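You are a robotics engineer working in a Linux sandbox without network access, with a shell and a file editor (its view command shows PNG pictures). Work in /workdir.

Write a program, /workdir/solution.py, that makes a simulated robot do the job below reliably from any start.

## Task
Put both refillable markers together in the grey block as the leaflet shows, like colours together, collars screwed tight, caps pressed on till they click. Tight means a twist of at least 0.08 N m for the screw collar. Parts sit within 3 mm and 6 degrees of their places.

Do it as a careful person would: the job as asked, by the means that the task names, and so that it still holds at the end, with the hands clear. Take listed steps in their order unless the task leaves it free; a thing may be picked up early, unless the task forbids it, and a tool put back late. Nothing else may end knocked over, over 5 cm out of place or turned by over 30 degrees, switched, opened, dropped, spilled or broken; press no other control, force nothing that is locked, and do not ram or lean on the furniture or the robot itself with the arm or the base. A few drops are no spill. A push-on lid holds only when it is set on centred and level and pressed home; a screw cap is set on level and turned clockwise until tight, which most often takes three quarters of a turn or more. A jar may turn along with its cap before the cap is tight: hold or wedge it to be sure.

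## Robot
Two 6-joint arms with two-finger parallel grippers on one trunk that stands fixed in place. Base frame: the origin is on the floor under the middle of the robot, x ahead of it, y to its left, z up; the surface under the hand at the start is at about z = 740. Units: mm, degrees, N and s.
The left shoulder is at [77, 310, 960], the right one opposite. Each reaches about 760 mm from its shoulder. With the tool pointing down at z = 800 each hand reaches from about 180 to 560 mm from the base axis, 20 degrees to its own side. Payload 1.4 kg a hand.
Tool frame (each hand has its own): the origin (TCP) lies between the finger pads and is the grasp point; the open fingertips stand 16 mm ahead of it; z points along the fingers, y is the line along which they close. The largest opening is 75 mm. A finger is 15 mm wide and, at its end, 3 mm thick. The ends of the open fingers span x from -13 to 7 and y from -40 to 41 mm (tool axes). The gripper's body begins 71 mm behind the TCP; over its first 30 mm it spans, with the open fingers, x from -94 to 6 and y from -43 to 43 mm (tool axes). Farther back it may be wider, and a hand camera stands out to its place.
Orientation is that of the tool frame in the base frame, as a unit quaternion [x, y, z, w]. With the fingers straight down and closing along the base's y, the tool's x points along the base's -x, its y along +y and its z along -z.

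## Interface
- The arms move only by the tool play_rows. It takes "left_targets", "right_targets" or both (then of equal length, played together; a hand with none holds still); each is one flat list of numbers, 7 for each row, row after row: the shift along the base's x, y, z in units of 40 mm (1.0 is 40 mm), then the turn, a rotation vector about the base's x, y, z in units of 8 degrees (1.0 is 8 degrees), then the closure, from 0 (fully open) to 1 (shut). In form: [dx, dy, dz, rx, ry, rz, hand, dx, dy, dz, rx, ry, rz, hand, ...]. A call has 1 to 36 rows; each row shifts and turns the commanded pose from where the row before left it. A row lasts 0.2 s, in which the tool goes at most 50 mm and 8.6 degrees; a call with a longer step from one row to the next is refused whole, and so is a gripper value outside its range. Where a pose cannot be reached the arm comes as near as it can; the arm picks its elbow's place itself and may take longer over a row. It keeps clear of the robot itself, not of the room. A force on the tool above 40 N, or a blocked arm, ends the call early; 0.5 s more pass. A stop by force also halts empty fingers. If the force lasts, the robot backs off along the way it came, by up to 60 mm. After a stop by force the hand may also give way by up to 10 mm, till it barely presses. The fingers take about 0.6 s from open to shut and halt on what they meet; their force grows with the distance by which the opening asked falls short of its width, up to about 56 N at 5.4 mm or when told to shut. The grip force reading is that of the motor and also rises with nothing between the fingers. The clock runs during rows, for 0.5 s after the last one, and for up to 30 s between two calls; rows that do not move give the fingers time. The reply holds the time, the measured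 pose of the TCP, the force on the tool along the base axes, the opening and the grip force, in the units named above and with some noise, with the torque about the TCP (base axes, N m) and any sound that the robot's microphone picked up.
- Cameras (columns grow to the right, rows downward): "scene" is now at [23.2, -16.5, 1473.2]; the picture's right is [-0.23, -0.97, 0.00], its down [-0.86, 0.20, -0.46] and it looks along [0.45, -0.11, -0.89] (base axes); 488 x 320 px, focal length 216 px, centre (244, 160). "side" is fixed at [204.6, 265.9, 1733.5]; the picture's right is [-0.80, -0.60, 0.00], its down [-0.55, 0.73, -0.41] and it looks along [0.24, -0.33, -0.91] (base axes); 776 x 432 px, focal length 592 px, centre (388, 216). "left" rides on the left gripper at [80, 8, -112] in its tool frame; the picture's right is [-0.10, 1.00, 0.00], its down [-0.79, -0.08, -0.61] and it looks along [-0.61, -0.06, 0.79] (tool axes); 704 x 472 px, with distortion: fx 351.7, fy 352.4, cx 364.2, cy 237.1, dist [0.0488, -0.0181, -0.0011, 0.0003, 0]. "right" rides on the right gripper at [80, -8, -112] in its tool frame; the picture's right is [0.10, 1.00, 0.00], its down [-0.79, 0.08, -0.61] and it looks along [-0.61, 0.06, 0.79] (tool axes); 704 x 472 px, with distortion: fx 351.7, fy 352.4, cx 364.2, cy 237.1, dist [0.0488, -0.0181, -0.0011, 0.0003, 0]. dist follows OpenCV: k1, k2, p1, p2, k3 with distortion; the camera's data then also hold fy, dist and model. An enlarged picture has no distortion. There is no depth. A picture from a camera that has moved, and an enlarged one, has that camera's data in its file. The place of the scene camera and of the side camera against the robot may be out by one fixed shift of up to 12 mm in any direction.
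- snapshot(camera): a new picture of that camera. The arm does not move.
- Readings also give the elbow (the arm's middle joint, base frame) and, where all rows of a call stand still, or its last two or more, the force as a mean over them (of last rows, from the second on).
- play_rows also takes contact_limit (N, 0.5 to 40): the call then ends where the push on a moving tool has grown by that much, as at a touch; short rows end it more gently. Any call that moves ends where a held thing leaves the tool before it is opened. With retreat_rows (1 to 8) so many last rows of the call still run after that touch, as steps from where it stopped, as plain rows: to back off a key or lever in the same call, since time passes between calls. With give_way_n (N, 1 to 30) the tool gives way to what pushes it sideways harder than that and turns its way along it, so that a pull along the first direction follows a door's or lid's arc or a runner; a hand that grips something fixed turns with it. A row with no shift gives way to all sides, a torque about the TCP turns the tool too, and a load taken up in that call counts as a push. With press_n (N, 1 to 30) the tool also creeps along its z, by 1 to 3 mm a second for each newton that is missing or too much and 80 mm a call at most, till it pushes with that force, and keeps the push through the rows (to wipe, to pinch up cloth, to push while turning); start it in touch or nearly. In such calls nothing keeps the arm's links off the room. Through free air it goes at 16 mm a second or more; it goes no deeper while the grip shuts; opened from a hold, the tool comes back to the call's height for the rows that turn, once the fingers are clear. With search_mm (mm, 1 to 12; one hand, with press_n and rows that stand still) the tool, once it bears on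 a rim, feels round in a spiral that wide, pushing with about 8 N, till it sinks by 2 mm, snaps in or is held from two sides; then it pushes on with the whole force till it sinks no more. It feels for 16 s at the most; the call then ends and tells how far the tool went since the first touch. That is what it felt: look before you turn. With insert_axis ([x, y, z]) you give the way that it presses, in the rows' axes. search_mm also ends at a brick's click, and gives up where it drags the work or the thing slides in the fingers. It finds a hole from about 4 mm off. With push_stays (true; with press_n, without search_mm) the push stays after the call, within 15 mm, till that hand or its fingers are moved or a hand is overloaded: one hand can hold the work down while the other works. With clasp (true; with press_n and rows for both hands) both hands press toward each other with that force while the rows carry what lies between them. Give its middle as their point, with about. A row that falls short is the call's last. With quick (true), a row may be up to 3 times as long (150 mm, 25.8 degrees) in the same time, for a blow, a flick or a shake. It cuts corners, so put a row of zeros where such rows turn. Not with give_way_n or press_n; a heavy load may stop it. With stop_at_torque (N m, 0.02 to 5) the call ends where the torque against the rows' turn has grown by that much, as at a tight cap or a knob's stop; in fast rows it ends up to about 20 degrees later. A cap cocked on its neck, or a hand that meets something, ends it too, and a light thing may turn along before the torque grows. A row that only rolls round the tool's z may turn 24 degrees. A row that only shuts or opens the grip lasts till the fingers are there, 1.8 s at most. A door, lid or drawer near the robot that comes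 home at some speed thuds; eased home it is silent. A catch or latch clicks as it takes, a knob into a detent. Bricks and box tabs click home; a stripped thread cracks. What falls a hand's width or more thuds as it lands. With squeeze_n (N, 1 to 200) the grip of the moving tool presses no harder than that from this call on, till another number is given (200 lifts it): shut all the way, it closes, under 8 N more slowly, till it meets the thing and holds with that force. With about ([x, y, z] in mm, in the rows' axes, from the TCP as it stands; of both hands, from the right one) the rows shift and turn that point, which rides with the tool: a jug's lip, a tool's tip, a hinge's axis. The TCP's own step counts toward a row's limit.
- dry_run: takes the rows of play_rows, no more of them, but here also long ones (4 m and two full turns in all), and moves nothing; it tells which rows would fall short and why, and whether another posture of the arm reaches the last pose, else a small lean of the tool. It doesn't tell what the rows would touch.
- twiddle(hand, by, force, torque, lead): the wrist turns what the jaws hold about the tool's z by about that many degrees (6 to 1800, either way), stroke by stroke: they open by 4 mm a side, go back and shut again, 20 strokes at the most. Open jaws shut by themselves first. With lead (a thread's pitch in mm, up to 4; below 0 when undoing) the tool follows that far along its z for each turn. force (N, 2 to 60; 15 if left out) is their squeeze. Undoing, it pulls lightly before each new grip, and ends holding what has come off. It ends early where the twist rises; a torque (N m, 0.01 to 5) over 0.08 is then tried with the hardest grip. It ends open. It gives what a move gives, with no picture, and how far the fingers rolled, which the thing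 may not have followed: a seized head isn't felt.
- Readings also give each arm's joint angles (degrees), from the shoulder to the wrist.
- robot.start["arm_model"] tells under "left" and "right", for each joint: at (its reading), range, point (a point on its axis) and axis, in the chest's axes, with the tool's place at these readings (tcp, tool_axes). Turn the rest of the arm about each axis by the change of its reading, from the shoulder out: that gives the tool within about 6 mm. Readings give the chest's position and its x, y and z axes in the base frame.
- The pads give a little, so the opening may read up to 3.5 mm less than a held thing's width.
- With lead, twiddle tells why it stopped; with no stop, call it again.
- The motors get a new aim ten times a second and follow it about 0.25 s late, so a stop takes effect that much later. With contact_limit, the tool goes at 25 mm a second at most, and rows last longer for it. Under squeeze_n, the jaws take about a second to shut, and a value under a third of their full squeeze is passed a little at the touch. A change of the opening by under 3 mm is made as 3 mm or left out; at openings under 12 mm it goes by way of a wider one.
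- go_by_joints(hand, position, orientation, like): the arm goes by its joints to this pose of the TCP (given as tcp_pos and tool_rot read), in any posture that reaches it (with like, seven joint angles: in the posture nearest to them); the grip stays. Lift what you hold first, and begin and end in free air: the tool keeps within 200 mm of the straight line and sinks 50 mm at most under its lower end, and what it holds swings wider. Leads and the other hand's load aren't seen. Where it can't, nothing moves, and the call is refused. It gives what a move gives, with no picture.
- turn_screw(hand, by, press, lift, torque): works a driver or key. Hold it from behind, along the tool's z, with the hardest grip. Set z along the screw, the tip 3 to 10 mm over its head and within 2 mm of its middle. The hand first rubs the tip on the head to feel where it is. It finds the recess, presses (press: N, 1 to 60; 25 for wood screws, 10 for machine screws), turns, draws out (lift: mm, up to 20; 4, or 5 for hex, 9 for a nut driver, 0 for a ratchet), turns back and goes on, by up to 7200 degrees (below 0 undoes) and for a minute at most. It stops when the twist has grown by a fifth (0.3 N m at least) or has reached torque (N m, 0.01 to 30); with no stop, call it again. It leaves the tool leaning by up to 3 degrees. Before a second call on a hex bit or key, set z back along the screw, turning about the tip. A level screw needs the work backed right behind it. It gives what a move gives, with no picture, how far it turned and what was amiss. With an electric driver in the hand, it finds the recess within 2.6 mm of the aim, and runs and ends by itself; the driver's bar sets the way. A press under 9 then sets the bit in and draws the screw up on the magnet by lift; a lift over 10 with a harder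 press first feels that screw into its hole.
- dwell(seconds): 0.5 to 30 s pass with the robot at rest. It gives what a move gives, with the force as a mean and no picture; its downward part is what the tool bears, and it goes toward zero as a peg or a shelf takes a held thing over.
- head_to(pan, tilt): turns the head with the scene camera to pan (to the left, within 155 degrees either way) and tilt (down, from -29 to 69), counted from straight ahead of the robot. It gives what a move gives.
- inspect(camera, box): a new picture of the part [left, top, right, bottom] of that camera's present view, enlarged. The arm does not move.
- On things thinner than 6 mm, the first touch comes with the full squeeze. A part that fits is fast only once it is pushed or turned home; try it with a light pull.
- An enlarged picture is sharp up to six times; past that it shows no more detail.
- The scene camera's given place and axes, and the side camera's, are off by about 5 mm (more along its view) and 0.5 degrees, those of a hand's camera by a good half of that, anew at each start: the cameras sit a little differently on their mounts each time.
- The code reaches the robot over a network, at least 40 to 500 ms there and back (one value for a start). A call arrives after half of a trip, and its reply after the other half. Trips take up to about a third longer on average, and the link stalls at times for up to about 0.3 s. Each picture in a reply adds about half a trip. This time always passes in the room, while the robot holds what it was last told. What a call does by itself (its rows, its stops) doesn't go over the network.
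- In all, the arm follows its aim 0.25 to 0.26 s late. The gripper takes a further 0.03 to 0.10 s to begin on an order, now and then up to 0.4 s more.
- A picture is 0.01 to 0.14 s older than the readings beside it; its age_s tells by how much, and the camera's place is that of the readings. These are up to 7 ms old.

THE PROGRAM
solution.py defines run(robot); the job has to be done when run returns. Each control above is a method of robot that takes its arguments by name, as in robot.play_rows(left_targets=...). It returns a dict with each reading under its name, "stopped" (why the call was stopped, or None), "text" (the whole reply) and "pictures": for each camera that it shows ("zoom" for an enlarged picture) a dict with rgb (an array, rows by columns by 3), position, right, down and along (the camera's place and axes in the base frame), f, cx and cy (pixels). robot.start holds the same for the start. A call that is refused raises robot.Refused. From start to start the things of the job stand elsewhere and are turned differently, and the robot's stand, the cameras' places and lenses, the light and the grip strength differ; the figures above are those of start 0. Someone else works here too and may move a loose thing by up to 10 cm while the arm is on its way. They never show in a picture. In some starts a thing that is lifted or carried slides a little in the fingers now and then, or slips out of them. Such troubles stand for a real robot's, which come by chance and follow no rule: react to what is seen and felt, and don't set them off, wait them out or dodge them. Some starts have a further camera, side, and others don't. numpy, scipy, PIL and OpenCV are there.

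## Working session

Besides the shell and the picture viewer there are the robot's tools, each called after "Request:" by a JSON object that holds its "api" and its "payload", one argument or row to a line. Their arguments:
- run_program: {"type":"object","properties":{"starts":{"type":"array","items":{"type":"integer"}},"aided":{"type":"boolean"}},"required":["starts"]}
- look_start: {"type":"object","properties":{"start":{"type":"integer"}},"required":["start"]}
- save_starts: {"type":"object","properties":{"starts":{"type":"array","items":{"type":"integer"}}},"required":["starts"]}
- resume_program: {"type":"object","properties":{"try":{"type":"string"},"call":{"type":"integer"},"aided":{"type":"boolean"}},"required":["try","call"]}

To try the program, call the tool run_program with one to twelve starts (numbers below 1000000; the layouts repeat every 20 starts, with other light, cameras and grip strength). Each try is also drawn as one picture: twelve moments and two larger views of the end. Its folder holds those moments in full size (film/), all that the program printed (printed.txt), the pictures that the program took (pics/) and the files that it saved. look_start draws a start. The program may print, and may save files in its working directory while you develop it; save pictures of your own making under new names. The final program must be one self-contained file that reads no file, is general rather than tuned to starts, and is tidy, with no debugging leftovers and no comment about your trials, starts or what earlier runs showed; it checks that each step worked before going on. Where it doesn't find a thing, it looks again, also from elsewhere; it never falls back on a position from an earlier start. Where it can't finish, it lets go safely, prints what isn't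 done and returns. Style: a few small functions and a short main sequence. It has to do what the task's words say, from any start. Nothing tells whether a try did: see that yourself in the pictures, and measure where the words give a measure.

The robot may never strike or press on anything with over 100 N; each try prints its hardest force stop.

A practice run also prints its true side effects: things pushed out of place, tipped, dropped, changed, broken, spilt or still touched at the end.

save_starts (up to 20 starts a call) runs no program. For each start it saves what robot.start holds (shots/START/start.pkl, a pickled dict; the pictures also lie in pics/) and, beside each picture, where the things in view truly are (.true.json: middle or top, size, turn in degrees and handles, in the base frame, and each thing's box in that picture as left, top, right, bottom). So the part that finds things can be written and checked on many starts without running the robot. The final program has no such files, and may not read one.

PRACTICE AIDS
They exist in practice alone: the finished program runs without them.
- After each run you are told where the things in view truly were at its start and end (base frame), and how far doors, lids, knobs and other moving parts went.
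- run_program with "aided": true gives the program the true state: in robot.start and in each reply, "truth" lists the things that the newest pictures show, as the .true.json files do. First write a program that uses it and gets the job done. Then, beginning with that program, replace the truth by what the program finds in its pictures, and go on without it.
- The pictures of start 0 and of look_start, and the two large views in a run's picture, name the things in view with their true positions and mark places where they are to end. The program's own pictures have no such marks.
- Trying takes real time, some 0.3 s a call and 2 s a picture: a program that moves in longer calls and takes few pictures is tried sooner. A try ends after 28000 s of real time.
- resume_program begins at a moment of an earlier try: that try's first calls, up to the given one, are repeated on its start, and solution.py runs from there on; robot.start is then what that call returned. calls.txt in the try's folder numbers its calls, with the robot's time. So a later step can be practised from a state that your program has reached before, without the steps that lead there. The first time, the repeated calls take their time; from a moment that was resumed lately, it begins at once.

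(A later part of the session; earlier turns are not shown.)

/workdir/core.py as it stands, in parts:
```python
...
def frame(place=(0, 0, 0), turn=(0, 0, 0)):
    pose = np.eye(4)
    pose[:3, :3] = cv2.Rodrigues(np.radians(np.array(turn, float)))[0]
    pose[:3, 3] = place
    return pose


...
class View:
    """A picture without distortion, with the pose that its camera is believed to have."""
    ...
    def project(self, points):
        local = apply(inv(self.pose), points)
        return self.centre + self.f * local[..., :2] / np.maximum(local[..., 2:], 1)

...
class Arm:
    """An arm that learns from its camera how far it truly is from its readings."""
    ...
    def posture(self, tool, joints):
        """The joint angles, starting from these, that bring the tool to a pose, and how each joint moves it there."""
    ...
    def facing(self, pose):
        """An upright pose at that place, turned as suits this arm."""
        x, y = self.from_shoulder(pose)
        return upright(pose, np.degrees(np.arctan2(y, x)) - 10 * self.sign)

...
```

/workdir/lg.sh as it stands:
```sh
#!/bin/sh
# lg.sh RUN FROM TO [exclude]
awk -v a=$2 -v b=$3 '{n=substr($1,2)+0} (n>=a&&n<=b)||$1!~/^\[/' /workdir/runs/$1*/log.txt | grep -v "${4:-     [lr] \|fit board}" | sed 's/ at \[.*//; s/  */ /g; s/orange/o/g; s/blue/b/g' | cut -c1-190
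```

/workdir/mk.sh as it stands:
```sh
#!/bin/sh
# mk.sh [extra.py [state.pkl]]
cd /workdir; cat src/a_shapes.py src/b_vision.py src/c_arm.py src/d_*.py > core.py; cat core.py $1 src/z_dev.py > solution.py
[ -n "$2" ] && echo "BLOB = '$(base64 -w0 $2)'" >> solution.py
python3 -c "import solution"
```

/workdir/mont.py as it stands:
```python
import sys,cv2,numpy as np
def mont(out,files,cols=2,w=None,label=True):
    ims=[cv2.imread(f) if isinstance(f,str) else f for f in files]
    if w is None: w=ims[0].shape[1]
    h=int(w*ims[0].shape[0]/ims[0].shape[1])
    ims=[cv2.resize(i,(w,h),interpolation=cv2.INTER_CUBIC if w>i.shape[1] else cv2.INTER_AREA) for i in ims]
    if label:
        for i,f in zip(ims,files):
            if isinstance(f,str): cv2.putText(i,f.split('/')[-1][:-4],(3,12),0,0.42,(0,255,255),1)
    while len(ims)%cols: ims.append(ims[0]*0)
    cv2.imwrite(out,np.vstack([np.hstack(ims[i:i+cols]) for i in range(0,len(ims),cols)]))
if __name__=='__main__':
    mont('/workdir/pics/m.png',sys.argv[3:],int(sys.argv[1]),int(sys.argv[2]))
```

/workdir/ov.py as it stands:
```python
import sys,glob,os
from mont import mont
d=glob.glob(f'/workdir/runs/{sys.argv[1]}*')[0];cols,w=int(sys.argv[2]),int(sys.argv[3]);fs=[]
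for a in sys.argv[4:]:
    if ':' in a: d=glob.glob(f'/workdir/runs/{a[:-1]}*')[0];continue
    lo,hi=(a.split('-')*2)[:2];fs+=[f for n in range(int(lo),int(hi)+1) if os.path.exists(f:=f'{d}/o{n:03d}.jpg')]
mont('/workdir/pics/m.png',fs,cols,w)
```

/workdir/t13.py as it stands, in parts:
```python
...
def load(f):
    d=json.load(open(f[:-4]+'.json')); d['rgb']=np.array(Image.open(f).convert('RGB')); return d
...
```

```bash
cd /workdir && X="fit board\|learn\|sight\|far board\|saved"; ./lg.sh 030_start108 218 240 "$X\|survey . [vnb]\|survey . cap" | cut -c1-130; ./lg.sh 030_start110 283 331 "$X\|survey . [rvcb]" | cut -c1-130;  ./lg.sh 030_start100 298 312 "$X\|survey . [rvcb]" | cut -c1-170; python3 ov.py 030_start108 3 520 223-225 233-235 030_start110: 288-290 300-304 320
```

```text
[218] survey b ring 0.63 [ 544.79 -150.71 754.73] 0.00
[218] TROUBLE moved b ring [ 11. -46. 0.] 0
[219] r 1 [ 1.6 -1.6 -0. -0.3 0.2 -0.3] t 360.90 F [-1.3, 1.1, -1.8] M [-0.01, 0.0, -0.04] op 37.40 0.10 
[220] r 12 [210.8 181.3 -76.9 0.1 0.3 -13.1] t 364.30 F [-4.6, -2.0, -0.3] M [0.0, 0.02, 0.01] op 37.40 0.10 
[222] r 12 [ -1.1 1.9 -85. 0.1 0.1 0.1] t 368.30 F [3.5, 1.2, -0.9] M [-0.03, -0.02, -0.01] op 37.40 0.00 
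[223] fit b_ring q 0.00 d [0. 0. 0. 0. 0. 0.]
[223] far b_ring q 0.70 d [ 3.98 -0.08 4.84 -0.15 -0.01 -0. ]
[223] pick b ring [ 4.42 2.52 -17.24]
[224] r 9 [ 4. 0.6 -17.3 -0.1 -0.3 0. ] t 371.70 F [2.6, 1.1, -0.8] M [0.02, 0.02, -0.02] op 37.40 0.00 
[225] fit b_ring q 0.00 d [0. 0. 0. 0. 0. 0.]
[225] far b_ring q 0.00 d [0. 0. 0. 0. 0. 0.]
[225] Trouble the b ring is not where it was
[226] r 3 [0. 0. 0. 0. 0. 0.] t 373.90 F [1.5, -0.5, 0.2] M [0.0, 0.02, 0.01] op 37.40 0.00 
[227] r 2 [0. 0. 0. 0. 0. 0.] {'squeeze_n': 20} t 375.20 F [2.4, 2.0, -0.6] M [0.04, 0.0, -0.01] op 37.40 0.20 
[228] r 5 [ 2. -0.8 100.7 0.1 0. -0. ] t 377.30 F [0.2, -0.5, -2.4] M [0.02, -0.07, 0.03] op 37.40 0.10 
[229] r 12 [-217.2 -179.4 77.6 0.2 -0.7 13.5] t 380.90 F [1.8, 0.6, 0.6] M [-0.04, 0.02, -0.01] op 37.40 0.00 
[230] survey b collar 0.80 [ 522.35 -141.57 754.73] 0.00
[230] survey b ring 0.50 [554.5 -76.23 778.73] 0.00
[230] survey b valve 0.65 [ 465.42 -130.71 754.73] 0.00
[230] survey b ball 0.57 [ 466.27 -232.72 757.73] 0.00
[230] survey b nib 0.73 [ 466.59 -181.72 754.73] 0.00
[231] survey b ring 0.64 [ 544.77 -153.71 754.73] 0.00
[232] r 1 [ 1. -2.1 1.4 -0.3 0. -0.1] t 384.60 F [-2.0, 2.1, -2.1] M [-0.01, -0.04, -0.06] op 37.40 0.00 
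[233] r 12 [210.9 179.4 -79. 0.1 0.6 -13.7] t 388.10 F [-6.2, -2.6, -0.5] M [-0.01, -0.05, 0.04] op 37.40 0.10 
[235] r 12 [ -0.9 -0.1 -83.8 -0. 0. -0. ] t 392.10 F [2.9, 0.5, -0.1] M [0.01, 0.01, 0.05] op 37.40 0.10 
[236] fit b_ring q 0.11 d [ 0.27 -0.41 0.36 -0. 0. -0. ]
[236] far b_ring q 0.67 d [ 5.37 3.69 5.49 -0.09 -0.07 -0. ]
[236] pick b ring [ 5.23 5.51 -16.56]
[237] r 9 [ 5.9 3.8 -16.5 -0. -0.2 -0. ] t 395.60 F [1.7, 1.6, -0.8] M [0.01, 0.0, -0.01] op 37.40 0.10 
[238] fit b_ring q 0.00 d [ 0. 0. 0. 0. -0. -0.]
[238] far b_ring q 0.00 d [ 0. 0. 0. 0. -0. -0.]
[238] Trouble the b ring is not where it was
[239] r 3 [0. 0. 0. 0. 0. 0.] t 397.60 F [1.1, 0.3, -0.4] M [0.0, -0.01, 0.02] op 37.40 0.10 
[240] r 2 [0. 0. 0. 0. 0. 0.] {'squeeze_n': 20} t 398.90 F [1.4, 0.2, -0.3] M [-0.01, 0.0, -0.03] op 37.40 0.00 
[283] survey b cap 0.82 [ 596.8 -214.38 753.64] 0.00
[283] survey b collar 0.77 [ 525.04 -137.66 753.64] 0.00
[283] survey b ring 0.94 [ 523.32 -209.65 753.64] 0.00
[283] survey b nib 0.86 [ 505.53 -140.59 759.64] 90.00
[283] TROUBLE moved b nib [ 12. -26. 6.] 90
[284] r 1 [ 1.4 -2.5 2.9 -0.2 -0.1 0.2] t 509.40 F [-1.7, 1.2, -1.6] M [-0.03, -0.03, -0.02] op 28.40 0.00 
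[285] r 16 [175.6 203.8 -77.6 -23.6 11.4 86.8] t 513.60 F [1.5, 0.8, -1.3] M [-0.04, 0.0, -0.06] op 28.40 0.00 
[287] r 11 [ 3.3 -0.2 -79.9 0.3 -0.1 -0.2] t 517.60 F [-1.9, -0.7, -0.1] M [-0.02, 0.0, -0.01] op 28.40 0.00 
[288] fit b_nib q 0.94 d [-0.74 0.73 0.93 -0.52 -0.03 0. ]
[288] pick b nib [ 12.96 5.48 -23.85]
[289] r 9 [ -0.6 1.1 -27. 0.2 0.1 0.4] t 521.10 F [-6.1, -4.7, 13.0] M [1.12, -0.58, 0.08] op 28.40 0.00 
[290] fit b_nib q 0.23 d [-0.42 -0.33 0.58 0.08 0. 0. ]
[290] far b_nib q 0.41 d [ 0.84 -0.99 0.74 12.11 0.13 0. ]
[290] Trouble the b nib is not where it was
[291] r 3 [0. 0. 0. 0. 0. 0.] t 523.60 F [-5.4, -4.2, 12.6] M [1.07, -0.46, 0.11] op 28.40 0.00 
[292] r 2 [0. 0. 0. 0. 0. 0.] {'squeeze_n': 20} t 525.00 F [-5.5, -4.1, 13.2] M [1.03, -0.46, 0.04] op 28.40 0.10 
[293] r 4 [ 6.7 2.5 99.3 0.8 -1.7 -0.3] t 526.80 F [1.7, 0.4, -1.7] M [0.03, -0.04, -0.01] op 28.40 0.10 
[294] r 1 [ 6.6 2.3 6.4 0.8 -1.6 -0.2] t 527.90 F [-6.5, -2.9, -1.3] M [0.07, 0.0, 0.01] op 28.40 0.10 
[295] r 15 [-191.5 -206.9 76.6 24.7 -7.6 -86.1] t 532.10 F [2.9, -1.0, 1.7] M [0.0, 0.03, 0.04] op 28.40 0.00 
[296] survey b cap 0.81 [ 598.3 -214.39 753.64] 0.00
[296] survey b collar 0.78 [ 526.54 -139.16 753.64] 0.00
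[296] survey b ring 0.94 [ 523.32 -209.65 753.64] 0.00
[296] survey b nib 0.86 [ 505.53 -140.59 759.64] 90.00
[297] r 1 [ 0.3 1.6 -0.3 -0.6 -0.3 0.1] t 538.30 F [0.8, -0.9, 0.8] M [0.02, 0.0, 0.04] op 28.40 0.10 
[298] r 16 [180.8 199.6 -75.2 -23.3 11.7 86.5] t 542.50 F [-4.7, -1.4, -0.5] M [-0.06, -0.02, -0.05] op 28.40 0.10 
[300] r 11 [ -0.6 0.4 -79.4 0.1 0.1 0. ] t 546.70 F [-2.8, -1.3, -1.0] M [0.04, -0.04, 0.01] op 28.40 0.10 
[301] fit b_nib q 0.51 d [-0.54 1.24 0.71 -0.47 -0.01 0. ]
[301] far b_nib q 0.98 d [-1.32 1.41 2.9 -0.88 -0.04 0. ]
[301] pick b nib [ 13.04 6.52 -23.55]
[302] r 9 [ -1.1 2.5 -26.4 0. 0.1 0.8] t 550.30 F [-4.7, -4.5, 12.7] M [1.08, -0.51, 0.12] op 28.40 0.20 
[303] fit b_nib q 0.30 d [ 0.11 0.48 -0.02 0.75 -0. -0. ]
[303] far b_nib q 0.92 d [ 3. 1.87 -0.75 0. 0.46 0. ]
[303] pick b nib [ -0.87 18.94 -14.11]
[304] r 9 [-7.8 -3.3 -9.3 -1.2 1.6 0.3] t 554.00 F [-8.0, -6.8, 23.7] M [2.02, -1.01, 0.3] op 28.40 0.00 
[305] fit b_nib q 0.91 d [ 1.04 1.33 -0.39 -0.04 0.05 -0. ]
[305] pick b nib [ -0.7 19.47 -13.61]
[306] r 9 [-7.8 -3. -8. -0.8 1.6 0.3] t 557.60 F [-7.9, -7.6, 27.1] M [2.24, -1.09, 0.28] op 28.40 0.00 
[307] fit b_nib q 0.38 d [-0.35 -0.25 0.65 0.1 0.02 0. ]
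[307] far b_nib q 0.96 d [ 5.94 3.09 -1.15 -0.1 0.51 -0. ]
[307] pick b nib [ -0.61 19.98 -13.23]
[308] r 9 [ -9.1 -3.4 -10.6 -1.1 1.3 0.3] t 561.10 F [-7.5, -5.5, 15.0] M [1.21, -0.73, 0.33] op 28.10 0.10 stopped in row 9 (righ
[308] Trouble the right arm was stopped
[309] r 3 [0. 0. 0. 0. 0. 0.] t 562.70 F [-7.8, -3.9, 13.1] M [1.11, -0.62, 0.3] op 28.40 0.00 ['stops so far: 1, the hardest at 4
[310] r 2 [0. 0. 0. 0. 0. 0.] {'squeeze_n': 20} t 564.10 F [-7.3, -4.1, 13.2] M [1.07, -0.56, 0.27] op 28.40 0.10 ['stops so far: 
[311] r 4 [ 0.6 0.1 91.8 -0.1 -0.2 0. ] t 565.90 F [-1.4, -0.6, -1.8] M [0.0, -0.06, -0.03] op 28.40 0.00 ['stops so far: 1, the h
[312] r 1 [ 5.7 0.5 13.1 0.9 -2.1 -0.2] t 567.10 F [-3.1, -1.7, -1.3] M [0.01, -0.03, -0.01] op 28.40 0.00 ['stops so far: 1, the 
[313] r 15 [-195.2 -209. 77.5 26.2 -5.9 -85.7] t 571.10 F [2.5, -0.3, 1.6] M [0.04, 0.0, 0.0] op 28.40 0.10 ['stops so far: 1, the
[314] r 1 [ 1.4 4.1 -2. 0.7 -0. 0.1] t 572.30 F [-0.7, 0.0, -0.7] M [-0.03, -0.01, 0.02] op 28.40 0.10 ['stops so far: 1, the hard
[315] survey b cap 0.80 [ 596.81 -212.88 753.64] 0.00
[315] survey b collar 0.76 [ 526.54 -139.16 753.64] 0.00
[315] survey b ring 0.95 [ 523.32 -208.15 753.64] 0.00
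[315] survey b nib 0.88 [ 505.54 -139.09 759.64] 90.00
[315] TROUBLE moved b nib [7. 1. 8.] 90
[316] r 1 [-1.1 0.4 -0.2 0.2 0. -0.1] t 579.20 F [0.6, -0.8, -1.0] M [-0.05, -0.01, 0.0] op 28.40 0.10 ['stops so far: 1, the hard
[317] r 16 [182.1 202.4 -75.5 -23.5 10.2 87. ] t 583.40 F [-5.1, -3.2, -0.8] M [0.05, -0.02, 0.01] op 28.40 0.00 ['stops so far: 1
[319] r 11 [ -0.1 0.7 -79.1 0. 0. 0. ] t 587.40 F [-1.2, -0.6, 0.4] M [0.0, 0.03, 0.01] op 28.40 0.10 ['stops so far: 1, the harde
[320] fit b_nib q 0.92 d [-0.52 1.24 0.64 -0.56 -0.04 0. ]
[320] pick b nib [ 10.35 6.38 -26.56]
[321] r 9 [ -1.1 -0.5 -27.8 -0. -0.1 0.6] t 591.00 F [-6.9, -4.6, 16.1] M [1.31, -0.66, 0.14] op 28.40 0.20 ['stops so far: 1, the
[322] fit b_nib q 0.19 d [ 0.08 0.62 -0.01 0.15 -0. -0. ]
[322] far b_nib q 0.93 d [ 2.61 2.08 -0.15 -0.28 0.45 -0. ]
[322] pick b nib [ -1.08 18.89 -14.49]
[323] r 9 [-7.9 -3. -9.1 -1. 1.3 0.7] t 594.80 F [-7.4, -7.4, 23.8] M [1.92, -0.92, 0.2] op 28.40 0.60 ['stops so far: 1, the hard
[324] fit b_nib q 0.24 d [ 0.34 0.73 -0.28 0.35 -0. -0. ]
[324] far b_nib q 0.92 d [ 1.08 2. -0.56 -0.05 -0.16 0. ]
[324] pick b nib [ -2.49 22.65 -12.44]
[325] r 9 [-9.5 -3.6 -7.6 -0.6 1.9 0.4] t 598.40 F [-6.3, -6.3, 25.4] M [2.05, -1.0, 0.16] op 28.70 1.10 ['stops so far: 1, the ha
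[326] fit b_nib q 0.39 d [-0.17 0.47 0.34 0.26 0. 0. ]
[326] far b_nib q 0.45 d [ 2.9 0.96 -3.52 12.07 -0.01 -0. ]
[326] Trouble the b nib is not where it was
[327] r 3 [0. 0. 0. 0. 0. 0.] t 601.00 F [-5.1, -6.6, 26.5] M [1.99, -0.94, 0.17] op 28.70 1.00 ['stops so far: 1, the hardest at 
[328] r 2 [0. 0. 0. 0. 0. 0.] {'squeeze_n': 20} t 602.40 F [-5.3, -7.5, 24.9] M [1.94, -0.92, 0.17] op 28.70 0.80 ['stops so far: 
[329] r 5 [ 9.3 2.7 104.7 0.6 -2.2 -0.4] t 604.40 F [-2.7, -0.5, -1.7] M [0.0, -0.09, -0.02] op 28.40 0.00 ['stops so far: 1, the 
[330] r 2 [22.6 10.2 18.9 2.6 -5.2 -0.8] t 605.90 F [-1.8, -1.2, -1.1] M [0.01, -0.01, 0.0] op 28.40 0.10 ['stops so far: 1, the h
[331] r 16 [-191.9 -208.4 77. 25.7 -6.8 -86.1] t 610.10 F [2.2, 0.1, -0.3] M [-0.05, -0.05, 0.02] op 28.40 0.10 ['stops so far: 1,
[298] l 2 [0. 0. 0. 0. 0. 0.] {'squeeze_n': 25} t 422.40 F [-0.9, 0.8, -0.7] M [-0.01, 0.01, -0.03] op 27.00 21.10 ['stops so far: 1, the hardest at 42 N']
[298] grip o collar 27.0 21.1
[299] l 4 [ 0.4 -0.8 14.5 -0.1 0.1 -0.1] t 423.90 F [0.7, -0.2, -3.2] M [0.0, -0.03, -0.01] op 27.00 21.30 ['stops so far: 1, the hardest at 42 N']
[300] fit o_collar q 0.88 d [ 0.83 0.04 0.01 -0.02 -0. -0. ]
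[300] hold [ 11.96 0.04 5.58 -111.55 -1.06 140.21]
[301] l 2 [ 0.4 0.5 38.9 0.1 0. 0. ] t 425.40 F [-0.5, 0.3, -2.8] M [-0.09, -0.07, 0.01] op 27.00 20.40 ['stops so far: 1, the hardest at 42 N']
[302] l 16 [-45.4 84.7 -3.4 64.3 63.8 5.7] t 429.40 F [1.6, -1.3, 0.0] M [-0.03, 0.05, 0.02] op 27.00 20.80 ['stops so far: 1, the hardest at 42 N']
[303] l 2 [-2.8 6.1 1. 4.9 4.8 0.6] t 430.40 F [-2.5, 1.8, 0.0] M [-0.02, -0.01, 0.01] op 27.00 20.90 ['stops so far: 1, the hardest at 42 N']
[304] l 2 [-1.8 5.6 1.5 4.6 4.7 0.7] t 431.30 F [-2.6, 1.7, 0.1] M [0.0, 0.02, 0.02] op 27.00 20.70 ['stops so far: 1, the hardest at 42 N']
[306] l 1 [ -1.5 4.1 -12. 4.2 4.3 0.5] t 433.00 F [1.4, -1.7, -0.1] M [0.02, 0.05, 0.04] op 27.00 20.50 ['stops so far: 1, the hardest at 42 N']
[307] l 1 [-0.5 3.2 -9.9 3.8 3.9 0.3] t 433.90 F [-1.9, 1.2, 0.6] M [-0.03, -0.03, 0.0] op 27.00 20.80 ['stops so far: 1, the hardest at 42 N']
[308] l 1 [ 1.1 2. -8.5 3.5 3.5 0.4] t 434.80 F [0.6, -0.7, 0.5] M [0.02, 0.04, 0.0] op 27.00 21.60 ['stops so far: 1, the hardest at 42 N']
[310] l 8 [ 1.9 0.8 -32. 3.3 3.5 0.3] t 436.70 F [-1.3, 1.0, 1.5] M [-0.04, -0.05, -0.02] op 27.00 20.80 ['stops so far: 1, the hardest at 42 N']
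[311] l 2 [0. 0. 0. 0. 0. 0.] {'squeeze_n': 20} t 438.00 F [-1.5, 1.2, 1.3] M [-0.03, 0.0, -0.01] op 43.90 0.00 ['stops so far: 1, the hardest at 42 N']
[312] l 1 [-2.5 0.3 37.9 -1.9 -2.3 -0.3] t 438.90 F [1.4, -2.3, -2.0] M [-0.01, -0.02, 0.06] op 43.90 0.10 ['stops so far: 1, the hardest at 42 N']
```

View /workdir/pics/m.png

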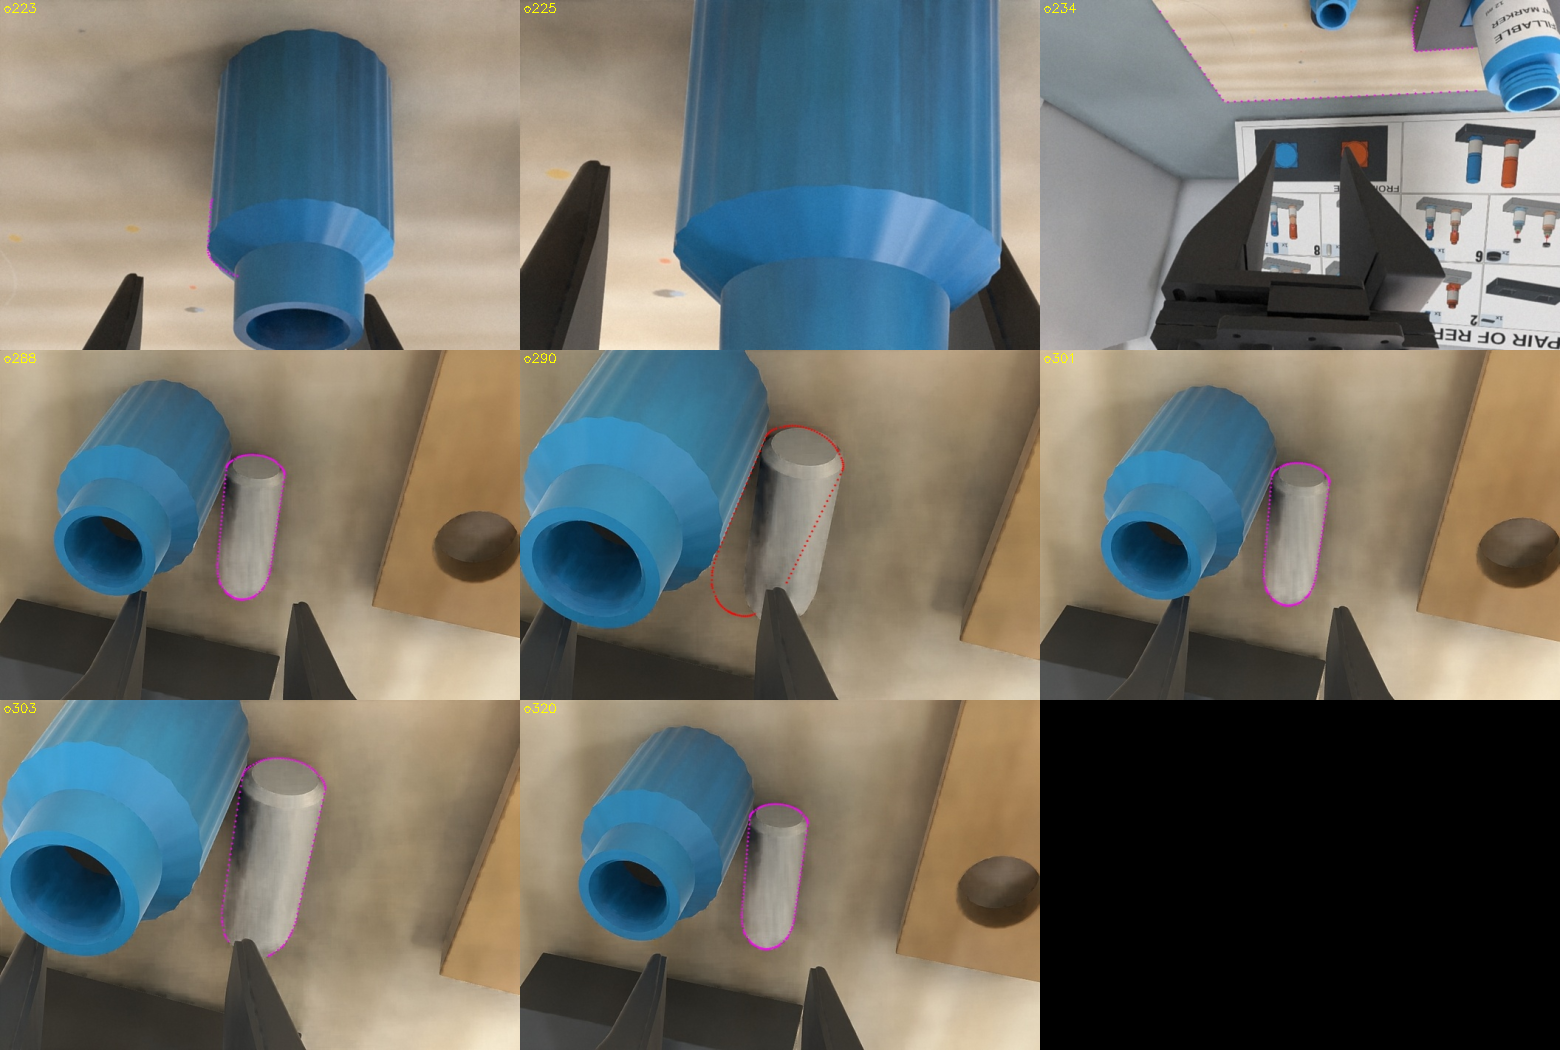

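```bash
cd /workdir && ./mk.sh && cat > t38.py <<'E'
from core import *
import pickle,core
core.log=lambda*a:0
np.set_printoptions(suppress=True,precision=0,linewidth=200)
class R: pass
r=R(); r.start=pickle.load(open('runs/030_start100/rows.pkl','rb'))[0][3]
a=Arm(r,'left')
for xy in ((300,160),(275,180),(260,200),(350,60),(370,40)):
  for lean in ((35,-38,-45,-50) if xy[0]<330 else (0,45,52,58)):
    out=[]
    for z in (755,790,830):
        t=a.facing(frame((*xy,z)))@frame(turn=(0,180-lean,0))
        j,_=a.posture(t,a.usual.copy()); out.append(j[[1,3,4]])
    print(xy,lean,*out)
E
python3 t38.py; ls shots | head -30; python3 - <<'E'
import pickle,glob
for f in sorted(glob.glob('/workdir/shots/*/start.pkl'))[:20]:
    s=pickle.load(open(f,'rb')); print(s['chest position'],end=' ')
E
```

```text
(300, 160) 35 [ 16. 158. -28.] [  4. 156. -15.] [ -6. 152.  -0.]
(300, 160) -38 [65. 76. 76.] [60. 77. 80.] [55. 77. 86.]
(300, 160) -45 [72. 67. 86.] [67. 69. 89.] [62. 69. 94.]
(300, 160) -50 [78. 59. 93.] [72. 62. 95.] [ 67.  63. 100.]
(275, 180) 35 [ 11. 165. -31.] [ -2. 163. -15.] [-14. 159.   2.]
(275, 180) -38 [59. 89. 70.] [54. 90. 74.] [49. 89. 80.]
(275, 180) -45 [66. 81. 78.] [61. 82. 82.] [55. 83. 87.]
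(275, 180) -50 [71. 75. 84.] [66. 77. 87.] [60. 78. 92.]
(260, 200) 35 [  8. 170. -33.] [ -8. 168. -14.] [-21. 163.   5.]
(260, 200) -38 [56. 97. 65.] [50. 97. 70.] [45. 97. 76.]
(260, 200) -45 [63. 89. 73.] [57. 91. 77.] [51. 91. 83.]
(260, 200) -50 [67. 84. 79.] [62. 86. 82.] [56. 87. 87.]
(350, 60) 0 [47. 92. 41.] [43. 90. 47.] [39. 87. 54.]
(350, 60) 45 [ 29. 143. -36.] [ 20. 143. -27.] [ 11. 141. -16.]
(350, 60) 52 [ 32. 149. -52.] [ 22. 149. -42.] [ 11. 147. -30.]
(350, 60) 58 [ 37. 152. -66.] [ 25. 153. -56.] [ 13. 152. -43.]
(370, 40) 0 [52. 81. 46.] [49. 79. 52.] [45. 76. 59.]
(370, 40) 45 [ 32. 136. -33.] [ 24. 136. -24.] [ 16. 134. -14.]
(370, 40) 52 [ 34. 142. -47.] [ 25. 142. -38.] [ 16. 141. -28.]
(370, 40) 58 [ 38. 146. -61.] [ 28. 146. -52.] [ 17. 146. -40.]
0
1
10
100
101
102
103
104
105
106
107
108
109
11
110
111
112
113
12
13
14
15
16
17
18
19
2
3
4
5
[0.1, -0.0, 960.1] [-0.1, 0.1, 959.9] [-0.0, 0.2, 959.8] [-0.0, 0.0, 960.1] [-0.1, -0.1, 960.0] [-0.2, -0.1, 960.0] [-0.1, -0.1, 960.1] [0.0, 0.1, 960.0] [0.0, -0.1, 960.1] [-0.1, -0.0, 959.9] [-0.0, 0.0, 960.1] [-0.1, 0.1, 960.0] [-0.1, 0.0, 960.1] [0.0, 0.0, 960.0] [-0.0, -0.1, 960.2] [0.1, -0.2, 960.0] [0.1, -0.1, 959.9] [-0.0, -0.1, 959.9] [0.0, 0.1, 959.9] [-0.0, 0.1, 960.1] 
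```

```bash
cd /workdir && cat > t39.py <<'E'
from core import *
import pickle
ims=[]
for s in (0,3,7,12):
    st=pickle.load(open(f'shots/{s}/start.pkl','rb')); v=View(st['pictures']['scene']); im=cv2.resize(v.rgb[...,::-1],None,fx=1.5,fy=1.5)
    for p in [(x,y,740) for x in (275,225) for y in (180,-180)]:
        cv2.circle(im,tuple(int(c*1.5) for c in v.project(np.array(p))),4,(0,0,255),-1)
    ims.append(im)
cv2.imwrite('pics/m.png',np.vstack([np.hstack([cv2.resize(i,(600,400)) for i in ims[k:k+2]]) for k in (0,2)]))
E
python3 t39.py
```

```text
(no output)
```

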